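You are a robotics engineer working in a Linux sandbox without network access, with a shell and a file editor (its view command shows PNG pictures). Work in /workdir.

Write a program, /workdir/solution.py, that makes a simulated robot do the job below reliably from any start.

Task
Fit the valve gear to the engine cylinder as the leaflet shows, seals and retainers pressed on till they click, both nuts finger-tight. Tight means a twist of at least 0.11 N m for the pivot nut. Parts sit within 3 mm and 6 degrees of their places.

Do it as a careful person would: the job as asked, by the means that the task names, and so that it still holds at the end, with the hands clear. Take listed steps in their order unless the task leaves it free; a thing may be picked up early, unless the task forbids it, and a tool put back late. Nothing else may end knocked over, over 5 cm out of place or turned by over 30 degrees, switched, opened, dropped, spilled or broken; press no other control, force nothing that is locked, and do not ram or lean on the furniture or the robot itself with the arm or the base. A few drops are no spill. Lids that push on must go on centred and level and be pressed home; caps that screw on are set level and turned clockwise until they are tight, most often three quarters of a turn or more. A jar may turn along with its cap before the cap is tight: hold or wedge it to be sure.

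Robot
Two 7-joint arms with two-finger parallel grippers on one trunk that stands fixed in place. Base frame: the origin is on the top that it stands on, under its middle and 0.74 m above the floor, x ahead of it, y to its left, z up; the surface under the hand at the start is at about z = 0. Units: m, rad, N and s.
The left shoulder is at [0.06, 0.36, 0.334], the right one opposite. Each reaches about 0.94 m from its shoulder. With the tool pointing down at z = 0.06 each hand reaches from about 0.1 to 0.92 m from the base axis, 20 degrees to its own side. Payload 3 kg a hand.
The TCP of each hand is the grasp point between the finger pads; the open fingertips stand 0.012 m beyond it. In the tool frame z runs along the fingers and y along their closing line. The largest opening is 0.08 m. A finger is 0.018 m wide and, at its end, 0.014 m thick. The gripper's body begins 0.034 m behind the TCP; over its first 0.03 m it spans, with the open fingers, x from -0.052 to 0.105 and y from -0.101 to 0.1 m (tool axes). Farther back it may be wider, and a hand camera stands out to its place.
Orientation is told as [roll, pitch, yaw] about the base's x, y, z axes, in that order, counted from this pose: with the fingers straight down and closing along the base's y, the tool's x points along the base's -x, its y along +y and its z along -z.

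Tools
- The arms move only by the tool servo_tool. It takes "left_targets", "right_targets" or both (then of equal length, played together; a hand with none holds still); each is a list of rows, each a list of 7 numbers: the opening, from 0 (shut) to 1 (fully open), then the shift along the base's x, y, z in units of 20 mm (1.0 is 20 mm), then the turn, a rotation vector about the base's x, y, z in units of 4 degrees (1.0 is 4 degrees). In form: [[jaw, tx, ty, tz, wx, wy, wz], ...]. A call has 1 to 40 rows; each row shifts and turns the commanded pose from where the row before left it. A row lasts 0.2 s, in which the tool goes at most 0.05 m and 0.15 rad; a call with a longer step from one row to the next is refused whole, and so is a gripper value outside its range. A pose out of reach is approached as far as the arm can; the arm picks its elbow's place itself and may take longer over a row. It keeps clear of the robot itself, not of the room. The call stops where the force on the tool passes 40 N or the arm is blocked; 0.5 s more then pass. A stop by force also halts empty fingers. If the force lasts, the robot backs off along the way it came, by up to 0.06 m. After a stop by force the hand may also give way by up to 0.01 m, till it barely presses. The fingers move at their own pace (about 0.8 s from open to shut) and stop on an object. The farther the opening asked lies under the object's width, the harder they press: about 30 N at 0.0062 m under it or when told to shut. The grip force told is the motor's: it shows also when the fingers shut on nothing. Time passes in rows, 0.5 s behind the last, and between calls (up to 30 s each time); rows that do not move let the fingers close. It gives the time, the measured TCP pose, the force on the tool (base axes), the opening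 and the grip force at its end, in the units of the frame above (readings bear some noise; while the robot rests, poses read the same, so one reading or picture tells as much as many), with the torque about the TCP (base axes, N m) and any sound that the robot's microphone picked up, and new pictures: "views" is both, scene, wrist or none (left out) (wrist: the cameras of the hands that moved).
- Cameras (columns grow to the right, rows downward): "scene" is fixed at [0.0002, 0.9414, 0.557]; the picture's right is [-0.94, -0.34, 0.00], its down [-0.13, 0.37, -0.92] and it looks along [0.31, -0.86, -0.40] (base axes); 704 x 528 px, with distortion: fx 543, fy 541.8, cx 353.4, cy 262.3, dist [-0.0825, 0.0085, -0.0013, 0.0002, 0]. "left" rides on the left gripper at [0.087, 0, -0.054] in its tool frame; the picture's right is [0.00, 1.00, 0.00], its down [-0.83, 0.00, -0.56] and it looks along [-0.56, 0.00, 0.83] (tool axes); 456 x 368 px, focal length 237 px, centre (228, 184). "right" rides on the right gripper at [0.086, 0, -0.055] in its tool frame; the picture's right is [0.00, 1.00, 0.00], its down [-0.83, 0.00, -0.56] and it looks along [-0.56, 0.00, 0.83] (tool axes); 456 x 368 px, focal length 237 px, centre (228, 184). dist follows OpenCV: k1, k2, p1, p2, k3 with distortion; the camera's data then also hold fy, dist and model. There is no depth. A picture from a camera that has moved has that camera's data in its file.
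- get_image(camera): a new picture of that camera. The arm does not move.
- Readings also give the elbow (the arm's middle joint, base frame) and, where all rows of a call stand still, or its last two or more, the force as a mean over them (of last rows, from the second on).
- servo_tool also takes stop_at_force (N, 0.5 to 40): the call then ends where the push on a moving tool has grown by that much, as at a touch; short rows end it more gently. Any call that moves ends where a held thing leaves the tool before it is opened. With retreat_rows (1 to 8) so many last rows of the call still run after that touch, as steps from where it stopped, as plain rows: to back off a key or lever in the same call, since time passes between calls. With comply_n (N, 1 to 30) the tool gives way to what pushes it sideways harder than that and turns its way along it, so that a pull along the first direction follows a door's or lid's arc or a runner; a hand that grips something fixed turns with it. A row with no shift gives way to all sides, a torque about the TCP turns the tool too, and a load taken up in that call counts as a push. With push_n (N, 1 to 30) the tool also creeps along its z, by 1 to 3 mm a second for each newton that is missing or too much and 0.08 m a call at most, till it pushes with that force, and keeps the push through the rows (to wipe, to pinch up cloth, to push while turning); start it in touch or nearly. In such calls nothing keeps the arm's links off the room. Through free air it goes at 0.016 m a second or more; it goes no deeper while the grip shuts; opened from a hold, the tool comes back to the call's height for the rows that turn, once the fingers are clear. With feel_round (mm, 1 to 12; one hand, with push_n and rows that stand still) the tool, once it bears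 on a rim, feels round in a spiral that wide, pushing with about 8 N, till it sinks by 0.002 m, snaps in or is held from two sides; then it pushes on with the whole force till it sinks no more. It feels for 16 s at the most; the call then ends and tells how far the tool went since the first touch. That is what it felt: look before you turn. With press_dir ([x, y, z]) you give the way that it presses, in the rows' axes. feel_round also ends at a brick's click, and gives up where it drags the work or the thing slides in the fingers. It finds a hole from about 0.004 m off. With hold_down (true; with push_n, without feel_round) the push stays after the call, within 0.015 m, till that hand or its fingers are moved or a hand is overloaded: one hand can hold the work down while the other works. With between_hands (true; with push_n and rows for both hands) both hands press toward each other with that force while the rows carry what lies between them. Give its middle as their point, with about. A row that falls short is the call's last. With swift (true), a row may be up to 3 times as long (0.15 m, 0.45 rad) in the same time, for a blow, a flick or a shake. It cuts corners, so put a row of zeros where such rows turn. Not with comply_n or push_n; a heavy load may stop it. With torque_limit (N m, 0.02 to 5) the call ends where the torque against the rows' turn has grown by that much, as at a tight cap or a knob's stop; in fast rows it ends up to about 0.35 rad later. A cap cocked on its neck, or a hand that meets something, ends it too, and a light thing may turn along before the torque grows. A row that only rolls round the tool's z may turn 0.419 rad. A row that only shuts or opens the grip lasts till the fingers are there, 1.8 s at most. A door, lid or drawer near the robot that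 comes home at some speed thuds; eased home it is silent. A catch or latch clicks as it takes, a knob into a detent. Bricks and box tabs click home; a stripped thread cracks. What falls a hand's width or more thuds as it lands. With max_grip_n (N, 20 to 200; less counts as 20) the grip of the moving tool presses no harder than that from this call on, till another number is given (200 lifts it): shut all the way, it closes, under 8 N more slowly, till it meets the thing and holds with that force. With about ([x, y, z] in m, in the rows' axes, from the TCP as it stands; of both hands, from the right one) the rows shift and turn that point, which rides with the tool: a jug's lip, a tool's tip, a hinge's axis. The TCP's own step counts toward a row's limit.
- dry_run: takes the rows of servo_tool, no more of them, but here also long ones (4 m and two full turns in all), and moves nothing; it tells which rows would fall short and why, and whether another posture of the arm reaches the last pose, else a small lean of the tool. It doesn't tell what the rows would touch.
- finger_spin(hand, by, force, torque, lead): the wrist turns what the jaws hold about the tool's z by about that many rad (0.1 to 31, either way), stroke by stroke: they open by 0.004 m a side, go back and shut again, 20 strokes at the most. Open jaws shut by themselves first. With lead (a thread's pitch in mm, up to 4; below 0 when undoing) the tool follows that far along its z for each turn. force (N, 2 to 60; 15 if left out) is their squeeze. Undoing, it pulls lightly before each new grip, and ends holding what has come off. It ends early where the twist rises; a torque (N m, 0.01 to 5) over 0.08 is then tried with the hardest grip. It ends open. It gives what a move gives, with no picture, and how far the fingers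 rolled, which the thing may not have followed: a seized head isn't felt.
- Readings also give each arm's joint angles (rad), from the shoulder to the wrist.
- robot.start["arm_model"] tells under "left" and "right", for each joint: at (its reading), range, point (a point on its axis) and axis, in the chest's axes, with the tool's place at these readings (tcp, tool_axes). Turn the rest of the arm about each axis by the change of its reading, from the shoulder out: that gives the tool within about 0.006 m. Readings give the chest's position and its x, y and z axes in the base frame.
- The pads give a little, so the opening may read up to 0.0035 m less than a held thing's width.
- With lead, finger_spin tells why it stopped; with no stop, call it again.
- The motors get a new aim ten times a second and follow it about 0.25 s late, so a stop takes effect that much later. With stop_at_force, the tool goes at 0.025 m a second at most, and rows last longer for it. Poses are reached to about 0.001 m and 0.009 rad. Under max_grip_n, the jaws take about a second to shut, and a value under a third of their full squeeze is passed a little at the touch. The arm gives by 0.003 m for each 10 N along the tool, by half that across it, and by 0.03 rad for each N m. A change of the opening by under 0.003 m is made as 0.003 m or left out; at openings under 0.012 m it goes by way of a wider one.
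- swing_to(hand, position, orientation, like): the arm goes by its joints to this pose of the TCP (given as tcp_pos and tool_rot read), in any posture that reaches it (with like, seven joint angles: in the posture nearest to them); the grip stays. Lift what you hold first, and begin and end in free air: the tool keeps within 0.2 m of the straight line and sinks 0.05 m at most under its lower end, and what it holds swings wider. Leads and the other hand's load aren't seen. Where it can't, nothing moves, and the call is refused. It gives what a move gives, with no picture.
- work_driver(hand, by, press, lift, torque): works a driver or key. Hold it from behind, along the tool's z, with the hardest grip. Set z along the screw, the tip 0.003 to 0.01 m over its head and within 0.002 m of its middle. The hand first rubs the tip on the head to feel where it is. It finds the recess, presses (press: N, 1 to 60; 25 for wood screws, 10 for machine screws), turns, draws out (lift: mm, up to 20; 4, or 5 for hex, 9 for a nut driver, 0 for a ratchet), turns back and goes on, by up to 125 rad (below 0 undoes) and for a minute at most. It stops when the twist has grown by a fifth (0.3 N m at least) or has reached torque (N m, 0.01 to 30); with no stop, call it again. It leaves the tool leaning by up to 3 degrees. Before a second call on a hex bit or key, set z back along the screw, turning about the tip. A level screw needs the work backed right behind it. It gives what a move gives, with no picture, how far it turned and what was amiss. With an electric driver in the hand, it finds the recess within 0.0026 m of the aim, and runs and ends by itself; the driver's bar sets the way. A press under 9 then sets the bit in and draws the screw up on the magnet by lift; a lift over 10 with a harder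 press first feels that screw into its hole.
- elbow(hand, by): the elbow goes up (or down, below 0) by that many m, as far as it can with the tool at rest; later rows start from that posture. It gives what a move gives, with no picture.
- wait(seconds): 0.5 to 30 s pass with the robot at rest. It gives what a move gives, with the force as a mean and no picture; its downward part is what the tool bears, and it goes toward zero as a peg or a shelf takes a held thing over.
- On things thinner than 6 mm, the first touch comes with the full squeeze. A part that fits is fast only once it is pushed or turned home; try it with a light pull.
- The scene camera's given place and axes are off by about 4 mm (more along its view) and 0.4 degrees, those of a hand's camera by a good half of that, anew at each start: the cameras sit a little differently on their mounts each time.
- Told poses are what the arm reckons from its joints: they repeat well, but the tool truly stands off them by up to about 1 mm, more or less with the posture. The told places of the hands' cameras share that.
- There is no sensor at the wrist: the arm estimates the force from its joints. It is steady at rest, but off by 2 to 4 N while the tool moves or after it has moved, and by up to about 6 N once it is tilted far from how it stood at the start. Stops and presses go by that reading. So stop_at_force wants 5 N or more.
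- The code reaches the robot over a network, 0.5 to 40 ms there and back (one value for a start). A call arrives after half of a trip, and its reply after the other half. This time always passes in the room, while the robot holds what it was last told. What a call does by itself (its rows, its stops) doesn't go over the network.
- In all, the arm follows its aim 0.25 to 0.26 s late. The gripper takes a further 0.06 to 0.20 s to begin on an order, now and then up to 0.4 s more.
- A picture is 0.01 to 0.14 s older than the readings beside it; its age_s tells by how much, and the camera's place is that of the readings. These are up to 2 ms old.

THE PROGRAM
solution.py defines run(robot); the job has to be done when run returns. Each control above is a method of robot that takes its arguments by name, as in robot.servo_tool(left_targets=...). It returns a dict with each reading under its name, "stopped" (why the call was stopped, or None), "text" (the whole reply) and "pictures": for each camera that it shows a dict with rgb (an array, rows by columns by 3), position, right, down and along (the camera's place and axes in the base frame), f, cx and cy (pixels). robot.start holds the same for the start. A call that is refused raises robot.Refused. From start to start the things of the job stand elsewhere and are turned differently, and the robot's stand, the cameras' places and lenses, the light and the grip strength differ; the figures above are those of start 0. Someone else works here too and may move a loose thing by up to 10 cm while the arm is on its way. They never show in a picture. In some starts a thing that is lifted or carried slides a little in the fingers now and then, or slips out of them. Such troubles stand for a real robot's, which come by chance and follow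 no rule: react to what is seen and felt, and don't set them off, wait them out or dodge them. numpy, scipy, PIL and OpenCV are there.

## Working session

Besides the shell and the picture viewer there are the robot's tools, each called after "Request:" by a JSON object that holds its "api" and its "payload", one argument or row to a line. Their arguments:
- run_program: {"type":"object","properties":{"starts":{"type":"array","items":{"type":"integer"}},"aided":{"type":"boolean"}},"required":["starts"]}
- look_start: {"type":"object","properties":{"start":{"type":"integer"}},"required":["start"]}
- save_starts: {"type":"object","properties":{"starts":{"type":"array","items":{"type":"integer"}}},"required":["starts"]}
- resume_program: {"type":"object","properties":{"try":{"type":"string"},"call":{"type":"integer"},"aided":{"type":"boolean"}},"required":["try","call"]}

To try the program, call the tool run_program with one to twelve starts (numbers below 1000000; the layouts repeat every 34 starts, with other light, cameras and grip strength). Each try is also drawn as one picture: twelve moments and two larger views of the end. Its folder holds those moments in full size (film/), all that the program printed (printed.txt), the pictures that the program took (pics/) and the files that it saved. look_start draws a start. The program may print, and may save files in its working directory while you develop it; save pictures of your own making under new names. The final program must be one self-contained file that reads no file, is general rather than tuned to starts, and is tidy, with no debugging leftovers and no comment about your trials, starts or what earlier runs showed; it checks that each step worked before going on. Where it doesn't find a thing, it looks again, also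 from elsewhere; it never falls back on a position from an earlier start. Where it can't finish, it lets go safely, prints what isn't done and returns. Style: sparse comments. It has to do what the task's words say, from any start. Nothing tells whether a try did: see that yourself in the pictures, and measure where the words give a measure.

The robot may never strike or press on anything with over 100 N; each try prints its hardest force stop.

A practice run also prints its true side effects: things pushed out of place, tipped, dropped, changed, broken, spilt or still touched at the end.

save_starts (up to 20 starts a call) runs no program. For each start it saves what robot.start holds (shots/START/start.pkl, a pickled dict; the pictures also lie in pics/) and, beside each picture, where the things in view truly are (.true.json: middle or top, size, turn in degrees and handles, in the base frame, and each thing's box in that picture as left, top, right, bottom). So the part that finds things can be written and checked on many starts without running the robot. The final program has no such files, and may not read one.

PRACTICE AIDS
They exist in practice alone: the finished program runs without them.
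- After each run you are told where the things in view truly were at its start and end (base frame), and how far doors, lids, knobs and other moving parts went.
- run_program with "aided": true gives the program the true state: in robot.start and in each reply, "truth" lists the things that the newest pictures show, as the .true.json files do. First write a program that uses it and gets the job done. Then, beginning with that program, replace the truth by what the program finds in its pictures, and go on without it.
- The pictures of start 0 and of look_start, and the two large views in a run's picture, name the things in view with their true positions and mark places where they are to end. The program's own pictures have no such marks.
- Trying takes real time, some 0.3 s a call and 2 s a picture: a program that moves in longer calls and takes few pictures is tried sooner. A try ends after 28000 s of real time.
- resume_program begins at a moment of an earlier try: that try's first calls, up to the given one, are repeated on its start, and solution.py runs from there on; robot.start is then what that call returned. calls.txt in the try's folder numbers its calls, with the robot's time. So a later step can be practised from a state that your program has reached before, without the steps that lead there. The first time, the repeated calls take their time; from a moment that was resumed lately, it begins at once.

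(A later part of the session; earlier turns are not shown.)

View /workdir/v/m0.png

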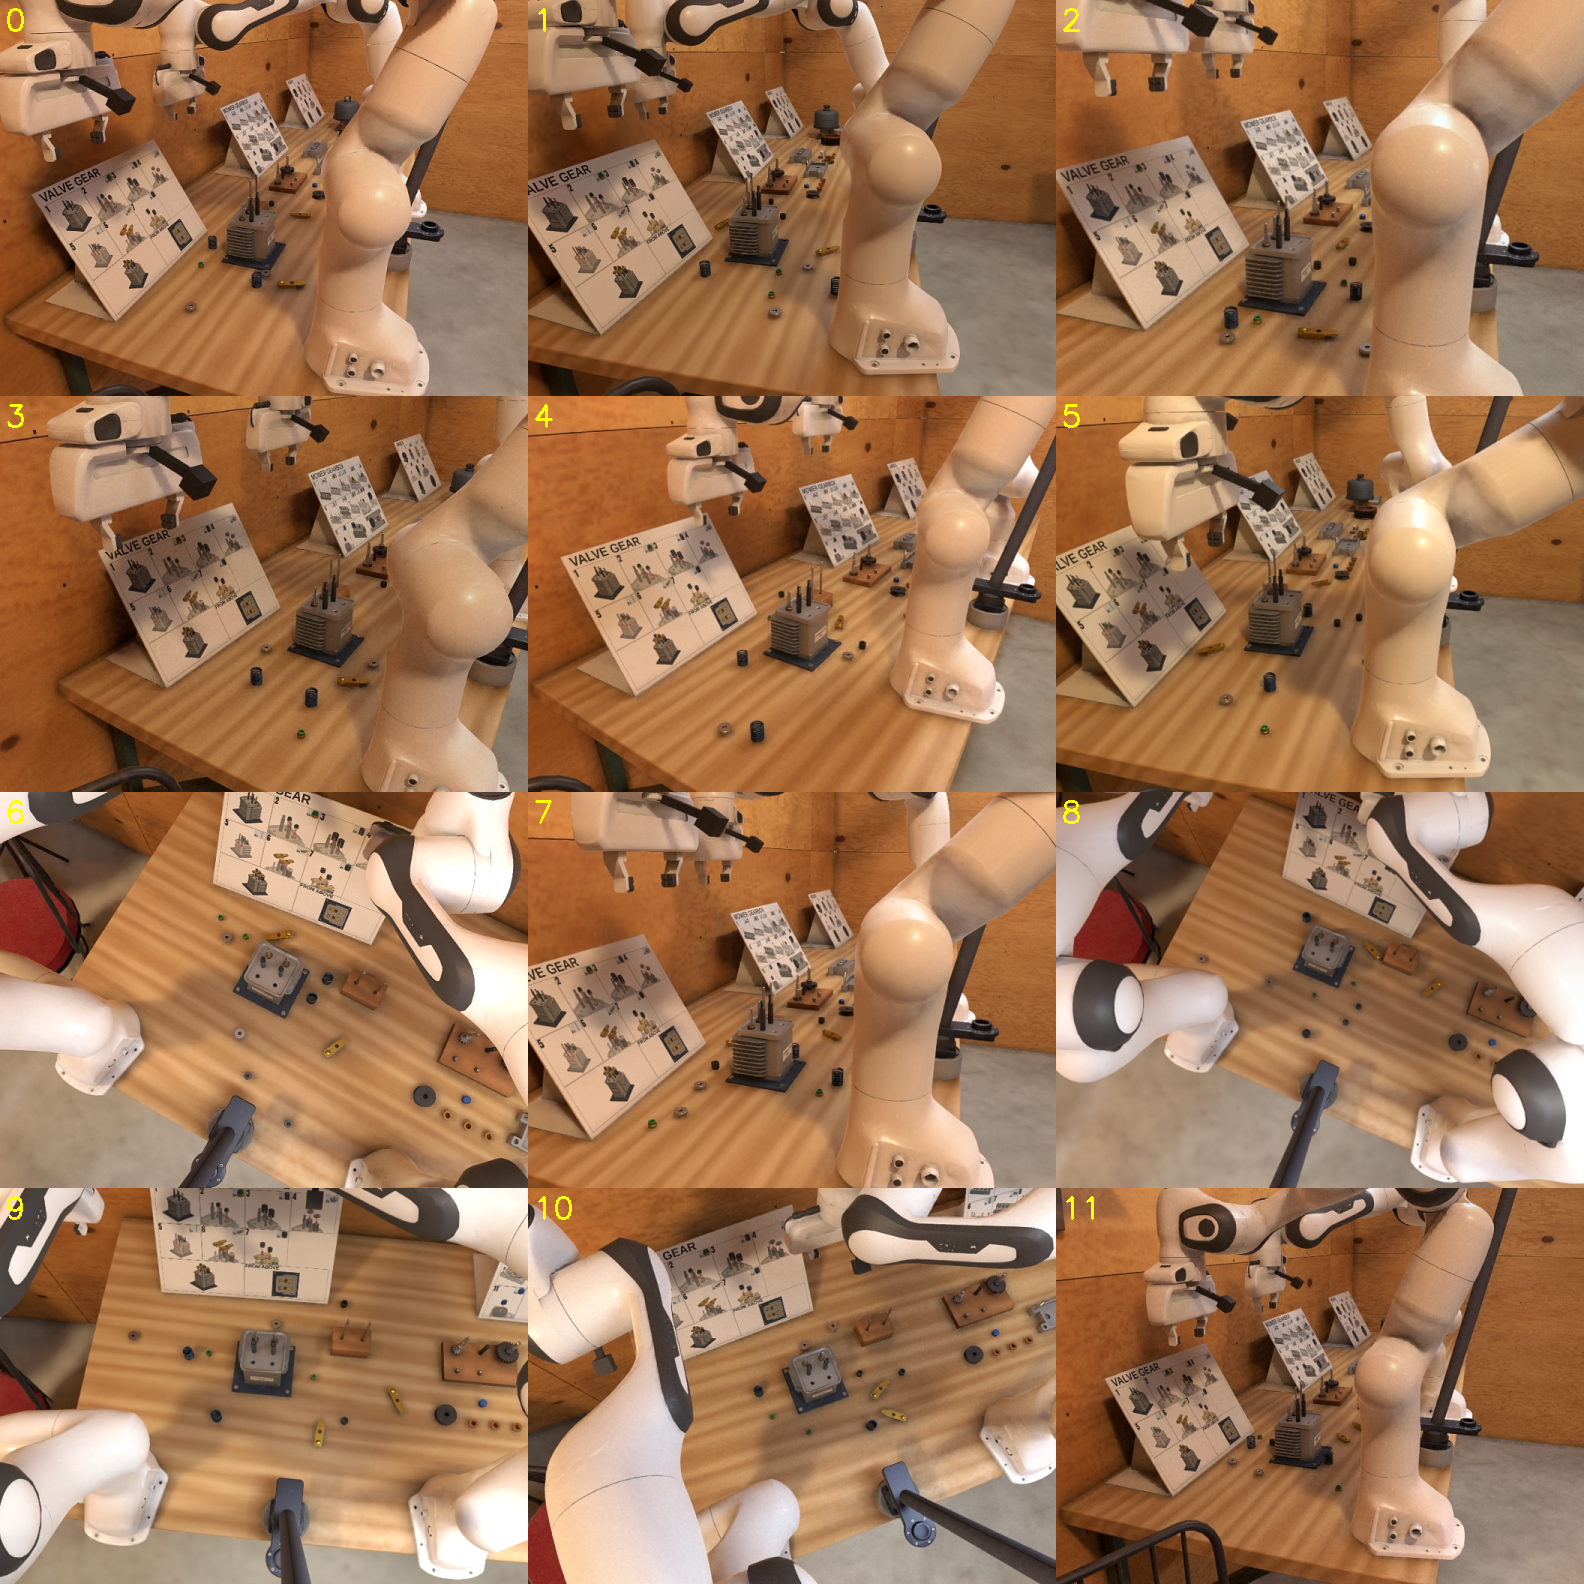

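```bash
cd /workdir; cat > tools/lay2.py <<'E'
import json,glob,pickle,sys
import numpy as np,cv2
col={'valve spring':(255,0,0),'rocker arm':(0,200,200),'spring retainer':(128,128,128),'pivot nut':(0,0,0),'valve stem seal':(0,200,0),'push rod':(0,0,255),'leaflet':(255,0,255)}
im=np.full((800,1400,3),255,np.uint8); im2=im.copy()
def P(x,y): return (int(800-y*1000),int(750-x*1000))
for s in range(34):
    d=pickle.load(open(f'shots/{s}/start.pkl','rb'))
    t=json.load(open(f'shots/{s}/pics/000_scene.true.json'))['things']
    rods=[x['centre'] for x in t if x['name']=='push rod']
    r=np.mean(rods,0) if rods else None
    lf=[x for x in t if x['name']=='leaflet'][0]
    print(s,np.round(d['left_tcp_pos'],2),np.round(d['right_tcp_pos'],2),'cam',np.round(d['pictures']['scene']['position'],2),'rods',len(rods),np.round(r,3),'leaf',lf['centre'][:2],lf['yaw'],len([x for x in t if x['name'] in col])-1, max(x['tilt'] for x in t), {x['name'] for x in t if x['name'] not in col})
    for x in t:
        if x['name'] in col:
            c=x['centre']
            cv2.circle(im,P(c[0],c[1]),4,col[x['name']],-1)
            cv2.circle(im2,P(c[0],c[1]-r[1]-0.12),4,col[x['name']],-1)
for I in (im,im2):
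    for x in np.arange(0,.71,.1): cv2.line(I,P(x,.8),P(x,-.6),(200,200,200)); cv2.putText(I,'%.1f'%x,P(x,.79),0,.5,(0,0,0))
    for y in np.arange(-.6,.81,.1): cv2.line(I,P(0,y),P(.7,y),(200,200,200)); cv2.putText(I,'%.1f'%y,P(-.02,y),0,.5,(0,0,0))
cv2.imwrite('v/a.png',np.vstack([im,im2]))
E
python3 tools/lay2.py
```

```text
0 [0.46 0.49 0.4 ] [0.56 0.03 0.35] cam [0.   0.94 0.56] rods 2 [ 0.42  -0.12   0.071] leaf [0.607, 0.227] -89.0 11 0 set()
1 [0.45 0.47 0.4 ] [0.62 0.02 0.33] cam [0.08 0.96 0.47] rods 2 [ 0.42  -0.12   0.071] leaf [0.596, 0.239] -97.0 12 0 set()
2 [0.4  0.39 0.41] [0.49 0.01 0.42] cam [0.02 0.88 0.43] rods 2 [ 0.42  -0.12   0.071] leaf [0.609, 0.073] -89.0 12 0 set()
3 [0.37 0.56 0.41] [0.48 0.06 0.4 ] cam [-0.05  0.93  0.58] rods 2 [ 0.42  -0.12   0.071] leaf [0.625, 0.19] -92.0 9 0 set()
4 [0.45 0.51 0.33] [0.48 0.09 0.42] cam [-0.09  1.1   0.51] rods 2 [0.42  0.18  0.071] leaf [0.625, 0.508] -88.0 11 0 {'input shaft', 'dowel pin'}
5 [0.31 0.47 0.34] [0.52 0.09 0.42] cam [0.06 0.94 0.5 ] rods 2 [ 0.42  -0.12   0.071] leaf [0.62, 0.18] -90.0 10 0 set()
6 [0.52 0.33 0.42] [ 0.54 -0.09  0.32] cam [ 0.12 -0.03  1.03] rods 2 [ 0.42  -0.12   0.071] leaf [0.61, 0.128] -85.0 12 0 {'input shaft', 'dowel pin'}
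7 [0.36 0.45 0.41] [0.48 0.06 0.4 ] cam [0.   0.94 0.44] rods 2 [ 0.42  -0.07   0.071] leaf [0.621, 0.256] -87.0 12 0 set()
8 [0.43 0.51 0.39] [0.52 0.04 0.38] cam [0.04 0.01 1.11] rods 2 [ 0.42  -0.07   0.071] leaf [0.603, 0.127] -94.0 12 0 set()
9 [0.4  0.43 0.42] [0.52 0.01 0.42] cam [-0.05  0.04  1.04] rods 2 [ 0.42  -0.12   0.071] leaf [0.62, 0.15] -89.0 12 0 set()
10 [0.44 0.43 0.41] [ 0.49 -0.    0.37] cam [0.06 0.24 1.05] rods 2 [ 0.42  -0.12   0.071] leaf [0.622, 0.223] -87.0 12 0 set()
11 [0.48 0.36 0.37] [ 0.48 -0.04  0.38] cam [-0.07  1.22  0.55] rods 2 [ 0.42  -0.12   0.071] leaf [0.63, 0.174] -91.0 11 0 set()
12 [0.43 0.45 0.36] [0.55 0.1  0.33] cam [0.15 1.05 0.42] rods 2 [ 0.42  -0.07   0.071] leaf [0.597, 0.317] -100.0 10 0 set()
13 [0.43 0.39 0.37] [ 0.59 -0.06  0.32] cam [0.1  0.1  1.02] rods 2 [ 0.42  -0.12   0.071] leaf [0.605, 0.172] -89.0 12 0 set()
14 [0.32 0.41 0.33] [0.52 0.02 0.37] cam [0.12 0.97 0.43] rods 2 [ 0.42  -0.12   0.071] leaf [0.613, 0.205] -92.0 11 0 set()
15 [0.37 0.41 0.42] [0.63 0.03 0.32] cam [0.1  0.91 0.34] rods 2 [ 0.42  -0.12   0.071] leaf [0.604, 0.176] -92.0 11 0 set()
16 [0.44 0.51 0.35] [0.53 0.1  0.35] cam [0.05 1.02 0.57] rods 2 [0.42  0.08  0.071] leaf [0.629, 0.384] -89.0 12 0 {'input shaft'}
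17 [0.37 0.52 0.42] [0.56 0.07 0.33] cam [0.06 0.88 0.67] rods 2 [ 0.37  -0.12   0.071] leaf [0.576, 0.23] -88.0 11 0 set()
18 [0.51 0.31 0.39] [ 0.52 -0.11  0.31] cam [ 0.09 -0.85  0.35] rods 2 [ 0.42  -0.12   0.071] leaf [0.614, 0.154] -87.0 10 0 {'input shaft', 'dowel pin', 'idler shaft'}
19 [0.39 0.55 0.42] [0.53 0.1  0.35] cam [-0.12 -0.    1.12] rods 2 [ 0.42  -0.12   0.071] leaf [0.623, 0.166] -87.0 12 0 set()
20 [0.36 0.54 0.36] [0.59 0.02 0.31] cam [-0.26  1.29  0.72] rods 2 [ 0.42  -0.12   0.071] leaf [0.62, 0.164] -90.0 10 0 set()
21 [0.42 0.49 0.42] [0.52 0.1  0.36] cam [0.   0.08 1.08] rods 2 [ 0.42  -0.07   0.071] leaf [0.633, 0.158] -91.0 12 0 set()
22 [0.41 0.5  0.39] [0.52 0.03 0.34] cam [-0.38 -0.49  0.44] rods 2 [ 0.42  -0.12   0.071] leaf [0.624, 0.18] -90.0 12 0 set()
23 [0.5  0.44 0.42] [ 0.63 -0.04  0.34] cam [-0.24 -0.45  0.37] rods 2 [ 0.37  -0.12   0.071] leaf [0.574, 0.18] -90.0 11 0 set()
24 [0.39 0.55 0.39] [0.48 0.05 0.42] cam [-0.03  0.95  0.46] rods 2 [ 0.42  -0.07   0.071] leaf [0.628, 0.231] -89.0 11 0 set()
25 [0.38 0.51 0.42] [0.48 0.05 0.41] cam [-0.18  1.07  0.55] rods 2 [0.42  0.18  0.071] leaf [0.634, 0.48] -90.0 11 0 {'input shaft', 'dowel pin', 'idler shaft'}
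26 [0.38 0.55 0.41] [0.48 0.06 0.39] cam [-0.33 -0.37  0.35] rods 2 [ 0.42  -0.02   0.071] leaf [0.617, 0.273] -91.0 11 0 set()
27 [0.47 0.48 0.36] [0.55 0.04 0.35] cam [0.12 0.97 0.42] rods 2 [ 0.42  -0.12   0.071] leaf [0.625, 0.192] -88.0 11 0 set()
28 [0.44 0.51 0.36] [0.53 0.03 0.33] cam [0.1  1.06 0.52] rods 2 [ 0.42  -0.12   0.071] leaf [0.606, 0.274] -90.0 12 0 set()
29 [0.37 0.56 0.33] [0.48 0.08 0.39] cam [0.04 1.05 0.57] rods 2 [ 0.37  -0.07   0.071] leaf [0.564, 0.274] -90.0 10 0 set()
30 [0.49 0.44 0.4 ] [ 0.51 -0.08  0.38] cam [0.1  0.25 1.08] rods 2 [ 0.42  -0.12   0.071] leaf [0.628, 0.212] -91.0 12 0 set()
31 [0.49 0.39 0.34] [ 0.55 -0.06  0.38] cam [ 0.22 -0.69  0.51] rods 2 [ 0.42  -0.12   0.071] leaf [0.58, 0.128] -79.0 12 0 set()
32 [0.46 0.48 0.35] [0.48 0.09 0.39] cam [-0.03  0.93  0.57] rods 2 [ 0.42  -0.07   0.071] leaf [0.624, 0.23] -90.0 10 0 set()
33 [0.39 0.56 0.39] [0.56 0.05 0.36] cam [0.05 1.05 0.42] rods 2 [ 0.42  -0.12   0.071] leaf [0.617, 0.21] -90.0 12 0 set()
```

View /workdir/v/a.png

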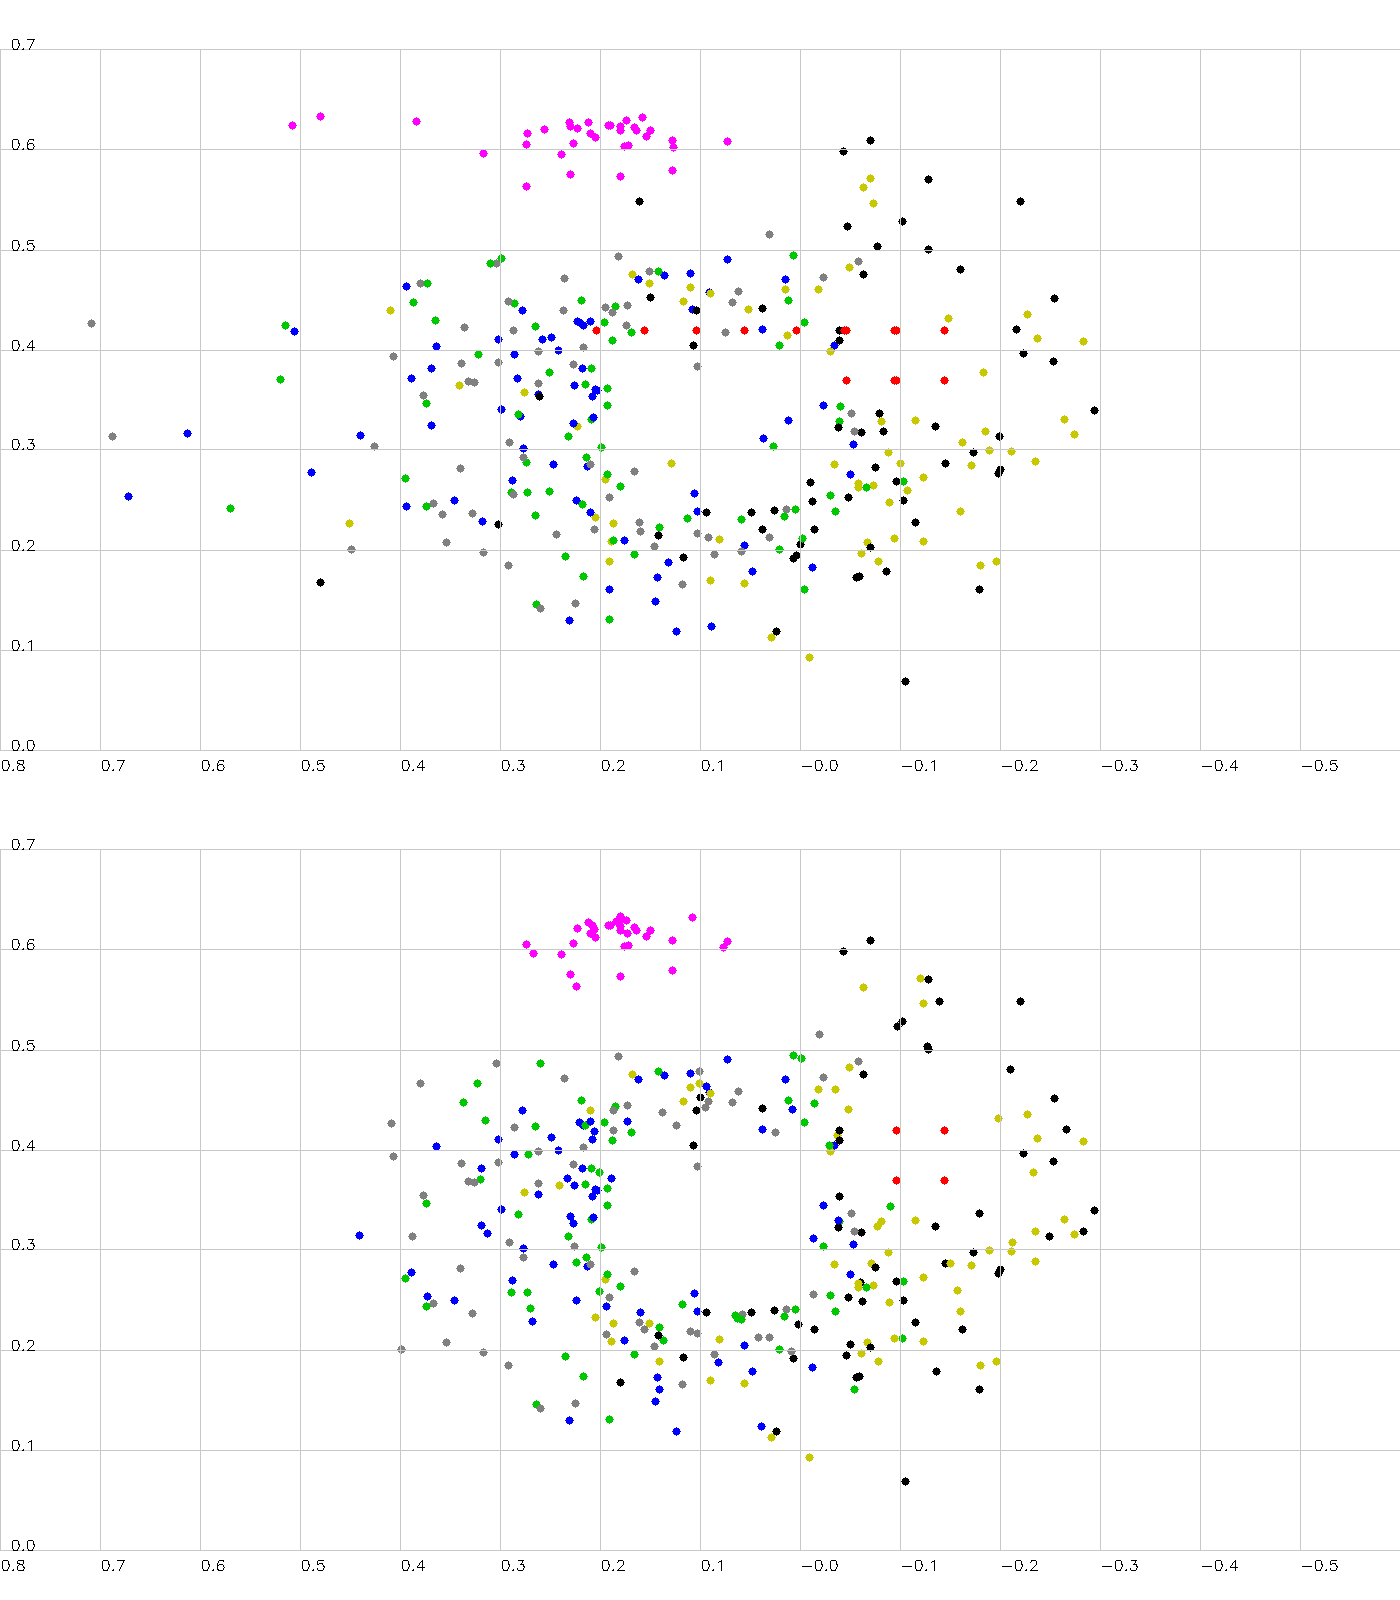

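```bash
cd /workdir; cat > tools/base.py <<'E'
import numpy as np, pickle, json
from scipy.spatial.transform import Rotation as Rot
R0=np.diag([-1.,1,-1])
def ori(roll=0,pitch=0,yaw=0): return Rot.from_euler('xyz',[roll,pitch,yaw]).as_matrix()@R0
class H:
    def __init__(s,robot):
        s.r=robot; s.last=robot.start; s.jaw={'left':1.,'right':1.}; s.log=[]
    def pose(s,h):
        return np.array(s.last[h+'_tcp_pos']),ori(*s.last[h+'_tool_rot'])
    def call(s,name,**k):
        o=getattr(s.r,name)(**k)
        s.last={**s.last,**o}
        s.log.append((name,k,o))
        return o
    def move(s,h,p=None,R=None,jaw=None,step=.04,rs=.12,tail=0,**k):
        p0,Ra=s.pose(h)
        p=p0 if p is None else np.array(p,float); R=Ra if R is None else R
        if jaw is not None: s.jaw[h]=jaw
        w=Rot.from_matrix(R@Ra.T).as_rotvec(); d=p-p0
        n=int(max(1,np.ceil(np.linalg.norm(d)/step),np.ceil(np.linalg.norm(w)/rs)))
        rows=[[s.jaw[h],*(d/n/.02),*(w/n/np.radians(4))]]*n+[[s.jaw[h],0,0,0,0,0,0]]*tail
        rows=[[float(x) for x in r] for r in rows]
        while rows:
            o=s.call('servo_tool',**{h+'_targets':rows[:40]},**k); rows=rows[40:]
            if o['stopped']: print('STOP',o['stopped']); break
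        q,Q=s.pose(h)
        print(h,'t=%.1f'%o['t'],'at',q,'err',np.round((q-p)*1000,1),np.round(Rot.from_matrix(Q@R.T).as_rotvec(),4),'F',o[h+'_force'],'w',o[h+'_grip_width'],o[h+'_joint angles'])
        return o
    def look(s,h):
        return s.call('get_image',camera=h)
    def save(s,fn='log.pkl'):
        pickle.dump(s.log,open(fn,'wb'))
E
cat > /tmp/body.py <<'E'
def run(robot):
    h=H(robot)
    print(robot.start.get('truth'))
    h.move('right',[.35,-.35,.35])
    o=h.move('left',[.40,.33,.33],ori(0,-.3,0),views='wrist'); print(o['text']); print(o.keys())
    for p in ([.53,.33,.29],[.53,.23,.29],[.53,.13,.29],[.47,.13,.23],[.47,.23,.23],[.47,.33,.23]):
        h.move('left',p,ori(0,-.3,0),jaw=1,views='wrist')
    h.move('left',[.36,.2,.28],ori(0,0,0),views='wrist')
    h.move('left',[.36,.09,.24],ori(0,0,0),views='wrist')
    h.move('left',[.35,.09,.19],ori(0,0,0),views='wrist')
    h.move('left',[.41,.09,.22],ori(0,.5,0),views='wrist')
    h.move('left',[.35,.09,.22],ori(0,0,0))
    h.move('left',[.35,.09,.19],ori(0,0,-1.57),views='wrist')
    h.move('left',[.35,.09,.19],ori(0,0,0))
    h.move('left',[.35,.09,.19],ori(0,0,1.57),views='wrist')
    o=h.look('left'); print(o['text']); print(o.keys()); print(json.dumps(o.get('truth')))
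    h.save()
E
cat tools/base.py /tmp/body.py > solution.py
```

```text
(no output)
```

Request:
{"api": "run_program", "payload": {
  "starts": [0],
  "aided": true
}}

```text
start 0: the program ran to its end; ended at 31 s after 17 calls; force stops 0; side effects: none; picture: runs/004_start0/film.png
truly, at the start (base frame, m): valve spring middle [0.284, 0.213, 0.017], turned -29.0 degrees; push rod middle [0.42, -0.096, 0.071], turned -90.0 degrees; rocker arm middle [0.209, 0.189, 0.007], turned 110.0 degrees; valve spring middle [0.458, 0.091, 0.017], turned 137.0 degrees; push rod middle [0.42, -0.144, 0.071], turned -90.0 degrees; rocker arm middle [0.285, -0.171, 0.007], turned -77.0 degrees; spring retainer middle [0.387, 0.339, 0.005], turned 29.0 degrees; pivot nut middle [0.397, -0.223, 0.008], turned 70.0 degrees; valve stem seal middle [0.444, 0.185, 0.006], turned 10.0 degrees; spring retainer middle [0.279, 0.166, 0.005], turned 3.0 degrees; pivot nut middle [0.61, -0.07, 0.008], turned 98.0 degrees; leaflet middle [0.607, 0.227, 0.133], turned -89.0 degrees
truly, at the end (base frame, m): valve spring middle [0.284, 0.213, 0.017], turned -29.0 degrees; push rod middle [0.42, -0.096, 0.071], turned -90.0 degrees; rocker arm middle [0.209, 0.189, 0.007], turned 110.0 degrees; valve spring middle [0.458, 0.091, 0.017], turned 137.0 degrees; push rod middle [0.42, -0.144, 0.071], turned -90.0 degrees; rocker arm middle [0.285, -0.171, 0.007], turned -77.0 degrees; valve stem seal middle [0.142, 0.178, 0.006], turned 137.0 degrees; spring retainer middle [0.387, 0.339, 0.005], turned 29.0 degrees; pivot nut middle [0.397, -0.223, 0.008], turned 70.0 degrees; valve stem seal middle [0.444, 0.185, 0.006], turned 10.0 degrees; spring retainer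 middle [0.279, 0.166, 0.005], turned 3.0 degrees; pivot nut middle [0.61, -0.07, 0.008], turned 98.0 degrees; leaflet middle [0.607, 0.227, 0.133], turned -89.0 degrees; input shaft middle [0.425, -0.375, 0.052], turned -90.0 degrees; dowel pin middle [0.372, -0.375, 0.023], turned -90.0 degrees; idler shaft middle [0.425, -0.435, 0.033], turned -90.0 degrees
=30.6 at [0.3495 0.0905 0.1897] err [-0.5  0.5 -0.3] [-0.002 -0.002 -0.001] F [-0.3, 1.7, -0.3] w 0.08 [-0.075, -0.305, 0.88, 2.712, 0.387, 0.661, 2.039]
taken
dict_keys(['stopped', 'text', 'taken', 'truth', 'pictures'])
[{"name": "valve spring", "centre": [0.284, 0.213, 0.017], "size": [0.024, 0.024, 0.033], "yaw": -29.0, "tilt": 0, "foot_top_z": [0.0, 0.033]}, {"name": "push rod", "centre": [0.42, -0.096, 0.071], "size": [0.006, 0.006, 0.129], "yaw": -90.0, "tilt": 0, "foot_top_z": [0.006, 0.135]}, {"name": "rocker arm", "centre": [0.209, 0.189, 0.007], "size": [0.018, 0.066, 0.015], "yaw": 110.0, "tilt": 0, "foot_top_z": [0.0, 0.015]}, {"name": "valve spring", "centre": [0.458, 0.091, 0.017], "size": [0.024, 0.024, 0.033], "yaw": 137.0, "tilt": 0, "foot_top_z": [0.0, 0.033]}, {"name": "push rod", "centre": [0.42, -0.144, 0.071], "size": [0.006, 0.006, 0.129], "yaw": -90.0, "tilt": 0, "foot_top_z": [0.006, 0.135]}, {"name": "rocker arm", "centre": [0.285, -0.171, 0.007], "size": [0.018, 0.066, 0.015], "yaw": -77.0, "tilt": 0, "foot_top_z": [0.0, 0.015]}, {"name": "valve stem seal", "centre": [0.142, 0.178, 0.006], "size": [0.015, 0.015, 0.011], "yaw": 137.0, "tilt": 0, "foot_top_z": [0.0, 0.011]}, {"name": "spring retainer", "centre": [0.387, 0.339, 0.005], "size": [0.025, 0.025, 0.009], "yaw": 29.0, "tilt": 0, "foot_top_z": [0.0, 0.009]}, {"name": "pivot nut", "centre": [0.397, -0.223, 0.008], "size": [0.016, 0.018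, 0.016], "yaw": 70.0, "tilt": 0, "foot_top_z": [0.0, 0.016]}, {"name": "valve stem seal", "centre": [0.444, 0.185, 0.006], "size": [0.015, 0.015, 0.011], "yaw": 10.0, "tilt": 0, "foot_top_z": [0.0, 0.011]}, {"name": "spring retainer", "centre": [0.279, 0.166, 0.005], "size": [0.025, 0.025, 0.009], "yaw": 3.0, "tilt": 0, "foot_top_z": [0.0, 0.009]}, {"name": "pivot nut", "centre": [0.61, -0.07, 0.008], "size": [0.016, 0.018, 0.016], "yaw": 98.0, "tilt": 0, "foot_top_z": [0.0, 0.016]}, {"name": "leaflet", "centre": [0.607, 0.227, 0.133], "size": [0.42, 0.193, 0.265], "yaw": -89.0, "tilt": 0, "foot_top_z": [0.0, 0.265]}, {"name": "input shaft", "centre": [0.425, -0.375, 0.052], "size": [0.027, 0.027, 0.091], "yaw": -90.0, "tilt": 0, "foot_top_z": [0.006, 0.097]}, {"name": "idler shaft", "centre": [0.425, -0.435, 0.033], "size": [0.01, 0.01, 0.055], "yaw": -90.0, "tilt": 0, "foot_top_z": [0.006, 0.061]}, {"name": "output gear", "centre": [0.425, -0.493, 0.05], "size": [0.055, 0.055, 0.088], "yaw": -90.0, "tilt": 0, "foot_top_z": [0.006, 0.094]}]
```

```bash
cd /workdir; ls -R runs/004_start0 | head -70; cat runs/004_start0/printed.txt | cut -c1-400; cat runs/004_start0/calls.txt | cut -c1-200
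```

```text
runs/004_start0:
calls.txt
film
film.png
log.pkl
pics
printed.txt
solution.py

runs/004_start0/film:
00_0s.png
01_5s.png
02_5s.png
03_11s.png
04_11s.png
05_18s.png
06_18s.png
07_24s.png
08_24s.png
09_31s.png
10_31s.png
11_31s.png

runs/004_start0/pics:
000_left.json
000_left.png
000_right.json
000_right.png
000_scene.json
000_scene.png
002_left.json
002_left.png
004_left.json
004_left.png
005_left.json
005_left.png
006_left.json
006_left.png
007_left.json
007_left.png
008_left.json
008_left.png
010_left.json
010_left.png
011_left.json
011_left.png
012_left.json
012_left.png
013_left.json
013_left.png
014_left.json
014_left.png
017_left.json
017_left.png
020_left.json
020_left.png
022_left.json
022_left.png
[{'name': 'valve spring', 'centre': [0.284, 0.213, 0.017], 'size': [0.024, 0.024, 0.033], 'yaw': -29.0, 'tilt': 0, 'foot_top_z': [0.0, 0.033]}, {'name': 'push rod', 'centre': [0.42, -0.096, 0.071], 'size': [0.006, 0.006, 0.129], 'yaw': -90.0, 'tilt': 0, 'foot_top_z': [0.006, 0.135]}, {'name': 'rocker arm', 'centre': [0.209, 0.189, 0.007], 'size': [0.018, 0.066, 0.015], 'yaw': 110.0, 'tilt': 0, 'fo
right t=3.5 at [ 0.3508 -0.3506  0.3496] err [ 0.8 -0.6 -0.4] [0.    0.002 0.   ] F [-1.0, 2.1, -0.5] w 0.08 [0.304, -0.888, -0.232, 2.758, -0.188, 1.265, 0.211]
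left t=5.0 at [0.3994 0.3307 0.3301] err [-0.6  0.7  0.1] [ 0.    -0.004  0.   ] F [1.2, -0.3, -0.7] w 0.08 [-0.091, -0.867, 0.199, 2.897, 0.185, 0.805, -0.045]
t: 5.0
left_tcp_pos: [0.3994, 0.3307, 0.3301]
left_tool_rot: [0.0, -0.304, 0.0]
left_force: [1.2, -0.3, -0.7]
left_wrist_torque: [-0.16, -0.22, -0.11]
left_grip_width: 0.08
left_gripper_force: 0.1
left_joint angles: [-0.091, -0.867, 0.199, 2.897, 0.185, 0.805, -0.045]
left_elbow: [-0.1269, 0.3271, 0.6]
right_tcp_pos: [0.3507, -0.3506, 0.3498]
right_tool_rot: [0.0, 0.0, 0.0]
right_force: [-1.0, 2.1, -0.5]
right_wrist_torque: [-0.28, -0.17, 0.01]
right_grip_width: 0.08
right_gripper_force: 0.0
right_joint angles: [0.304, -0.888, -0.232, 2.758, -0.188, 1.265, 0.211]
right_elbow: [-0.12, -0.4361, 0.595]
left joints allow a turn about the tool's z of: [4.538, -2.618]
chest position: [0.0002, -0.0, 0.334]
chest axes: [[1.0, 0.0001, 0.0], [-0.0001, 1.0, 0.0], [0.0, 0.0, 1.0]]
dict_keys(['stopped', 'text', 't', 'left_tcp_pos', 'left_tool_rot', 'left_force', 'left_wrist_torque', 'left_grip_width', 'left_gripper_force', 'left_joint angles', 'left_elbow', 'right_tcp_pos', 'right_tool_rot', 'right_force', 'right_wrist_torque', 'right_grip_width', 'right_gripper_force', 'right_joint angles', 'right_elbow', "left joints allow a turn about the tool's z of", 'chest position', '
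left t=6.6 at [0.5308 0.3291 0.2893] err [ 0.8 -0.9 -0.7] [ 0.     0.004 -0.002] F [0.6, 0.0, -0.4] w 0.08 [-0.18, -0.3, 0.257, 2.602, 0.105, 0.536, -0.007]
left t=7.7 at [0.5298 0.2295 0.2911] err [-0.2 -0.5  1.1] [0.0019 0.002  0.0006] F [2.4, 0.2, 0.7] w 0.08 [-0.138, -0.265, 0.429, 2.546, 0.042, 0.553, 0.262]
left t=8.9 at [0.5298 0.1304 0.2894] err [-0.2  0.4 -0.6] [0.0019 0.002  0.0026] F [1.4, -0.7, -0.9] w 0.08 [-0.122, -0.154, 0.597, 2.421, -0.094, 0.586, 0.553]
left t=10.0 at [0.4703 0.1307 0.2307] err [0.3 0.7 0.7] [-0.0038 -0.003   0.0018] F [3.1, -1.4, 0.0] w 0.08 [-0.089, -0.201, 0.634, 2.641, -0.093, 0.403, 0.634]
left t=11.1 at [0.4693 0.2295 0.2295] err [-0.7 -0.5 -0.5] [-0.0067  0.     -0.0021] F [1.1, -1.5, -1.0] w 0.08 [-0.079, -0.311, 0.44, 2.782, 0.093, 0.36, 0.279]
left t=12.3 at [0.4701 0.3303 0.2305] err [0.1 0.3 0.5] [ 0.0019 -0.     -0.0034] F [-0.4, -1.9, 0.3] w 0.08 [-0.103, -0.356, 0.209, 2.845, 0.119, 0.351, -0.003]
left t=13.8 at [0.3601 0.1995 0.2802] err [ 0.1 -0.5  0.2] [ 0.009 -0.009 -0.002] F [3.3, -0.2, 1.0] w 0.08 [0.124, -0.637, 0.379, 2.777, 0.253, 0.977, 0.29]
left t=15.1 at [0.3603 0.0898 0.2397] err [ 0.3 -0.2 -0.3] [ 0.001  0.005 -0.   ] F [1.9, 1.8, 1.8] w 0.08 [0.157, -0.349, 0.59, 2.644, 0.269, 0.813, 0.531]
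left t=16.0 at [0.3499 0.0897 0.1901] err [-0.1 -0.3  0.1] [-0.007  0.005  0.002] F [1.1, 0.1, 0.4] w 0.08 [0.152, -0.248, 0.632, 2.716, 0.258, 0.642, 0.562]
left t=18.3 at [0.4093 0.0904 0.2201] err [-0.7  0.4  0.1] [ 0.0061 -0.004  -0.0033] F [0.0, -1.0, 2.0] w 0.08 [0.058, 0.091, 0.504, 2.244, 0.222, 1.255, 0.454]
left t=19.8 at [0.3499 0.0906 0.2201] err [-0.1  0.6  0.1] [-0.003  0.003  0.002] F [2.2, 0.5, 0.0] w 0.08 [0.166, -0.335, 0.609, 2.691, 0.284, 0.749, 0.539]
left t=23.9 at [0.3509 0.09   0.1908] err [0.9 0.  0.8] [-0.     0.005  0.001] F [-0.4, 0.1, 1.0] w 0.08 [0.386, -0.216, 0.38, 2.714, 0.14, 0.639, -0.923]
left t=27.2 at [0.3494 0.0904 0.1896] err [-0.6  0.4 -0.4] [0.004 0.    0.004] F [0.5, -1.3, 2.1] w 0.08 [0.148, -0.248, 0.639, 2.716, 0.241, 0.642, 0.579]
left t=30.6 at [0.3495 0.0905 0.1897] err [-0.5  0.5 -0.3] [-0.002 -0.002 -0.001] F [-0.3, 1.7, -0.3] w 0.08 [-0.075, -0.305, 0.88, 2.712, 0.387, 0.661, 2.039]
taken
dict_keys(['stopped', 'text', 'taken', 'truth', 'pictures'])
[{"name": "valve spring", "centre": [0.284, 0.213, 0.017], "size": [0.024, 0.024, 0.033], "yaw": -29.0, "tilt": 0, "foot_top_z": [0.0, 0.033]}, {"name": "push rod", "centre": [0.42, -0.096, 0.071], "size": [0.006, 0.006, 0.129], "yaw": -90.0, "tilt": 0, "foot_top_z": [0.006, 0.135]}, {"name": "rocker arm", "centre": [0.209, 0.189, 0.007], "size": [0.018, 0.066, 0.015], "yaw": 110.0, "tilt": 0, "fo
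1 3.5 s servo_tool
2 5.0 s servo_tool
3 6.6 s servo_tool
4 7.7 s servo_tool
5 8.9 s servo_tool
6 10.0 s servo_tool
7 11.1 s servo_tool
8 12.3 s servo_tool
9 13.8 s servo_tool
10 15.1 s servo_tool
11 16.0 s servo_tool
12 18.3 s servo_tool
13 19.8 s servo_tool
14 23.9 s servo_tool
15 27.2 s servo_tool
16 30.6 s servo_tool
17 30.6 s get_image
```

View /workdir/runs/004_start0/film.png

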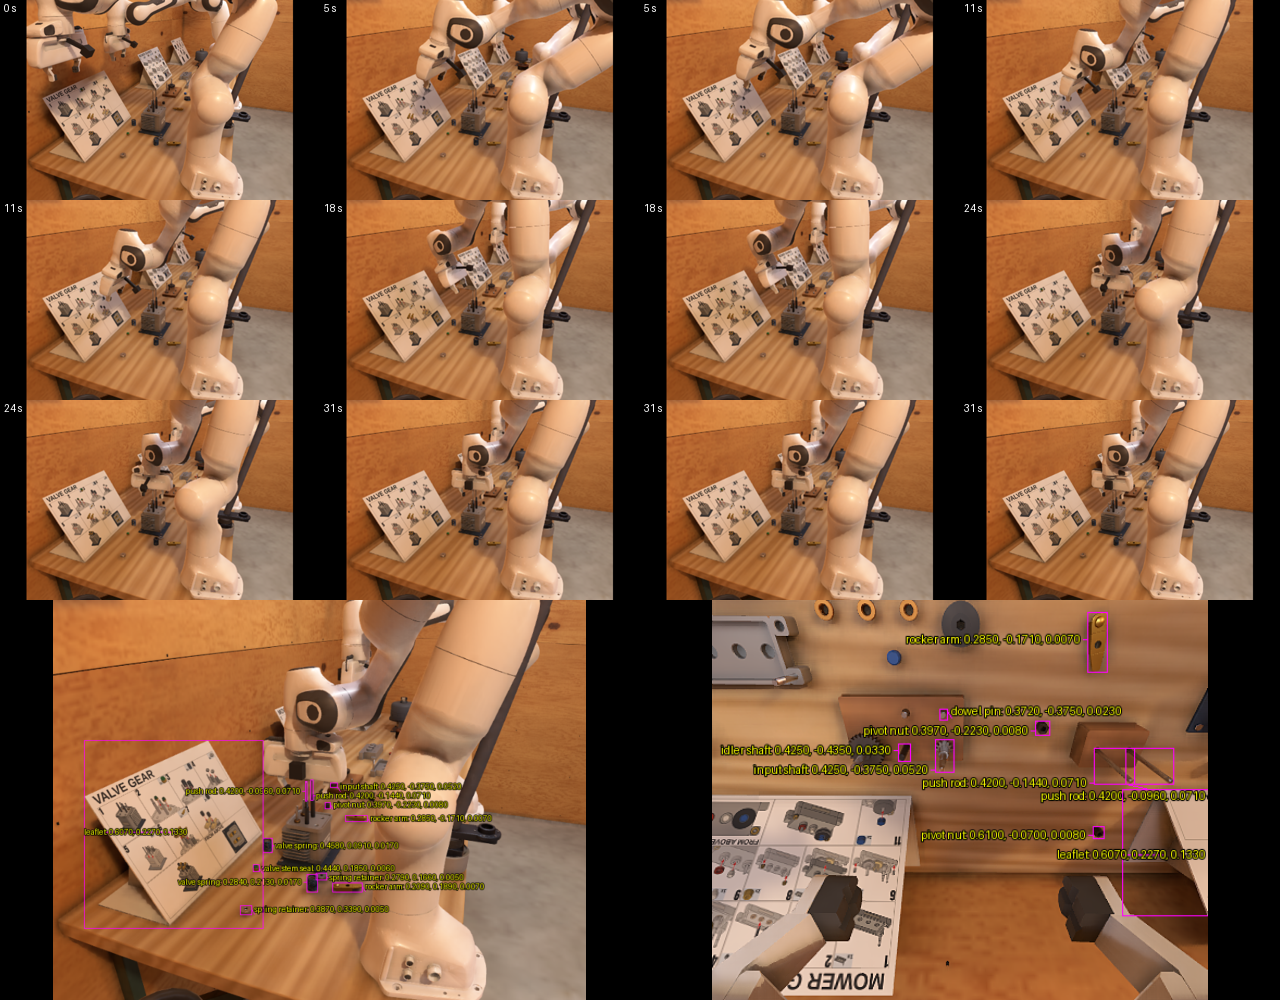

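```bash
cd /workdir; cat > tools/sheet.py <<'E'
import sys,cv2,numpy as np,glob,os
# sheet.py out cols scale [rot] [crop=x0,y0,x1,y1] files...
out=sys.argv[1]; cols=int(sys.argv[2]); sc=float(sys.argv[3]); fs=sys.argv[4:]
rot=False; crop=None; gam=1
while fs and not os.path.exists(fs[0]):
    a=fs.pop(0)
    if a=='rot': rot=True
    elif a.startswith('crop='): crop=[int(x) for x in a[5:].split(',')]
    elif a.startswith('gam='): gam=float(a[4:])
ims=[]
for f in fs:
    im=cv2.imread(f)
    if crop: im=im[crop[1]:crop[3],crop[0]:crop[2]]
    if rot: im=im[::-1,::-1]
    if gam!=1: im=(255*(im/255.)**gam).astype(np.uint8)
    im=cv2.resize(im,None,fx=sc,fy=sc,interpolation=cv2.INTER_CUBIC if sc>=1 else cv2.INTER_AREA)
    if ims and im.shape!=ims[0].shape: im=cv2.resize(im,ims[0].shape[1::-1])
    cv2.putText(im,os.path.basename(f)[:-4],(3,14),0,.5,(0,255,255),1)
    ims.append(im)
while len(ims)%cols: ims.append(np.zeros_like(ims[0]))
cv2.imwrite(out,np.vstack([np.hstack(ims[i:i+cols]) for i in range(0,len(ims),cols)]))
E
p=runs/004_start0/pics; python3 tools/sheet.py v/a.png 2 2 rot $p/004_left.png $p/006_left.png $p/010_left.png $p/007_left.png;  python3 tools/sheet.py v/b.png 2 2 $p/013_left.png $p/014_left.png $p/017_left.png $p/020_left.png
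```

```text
(no output)
```

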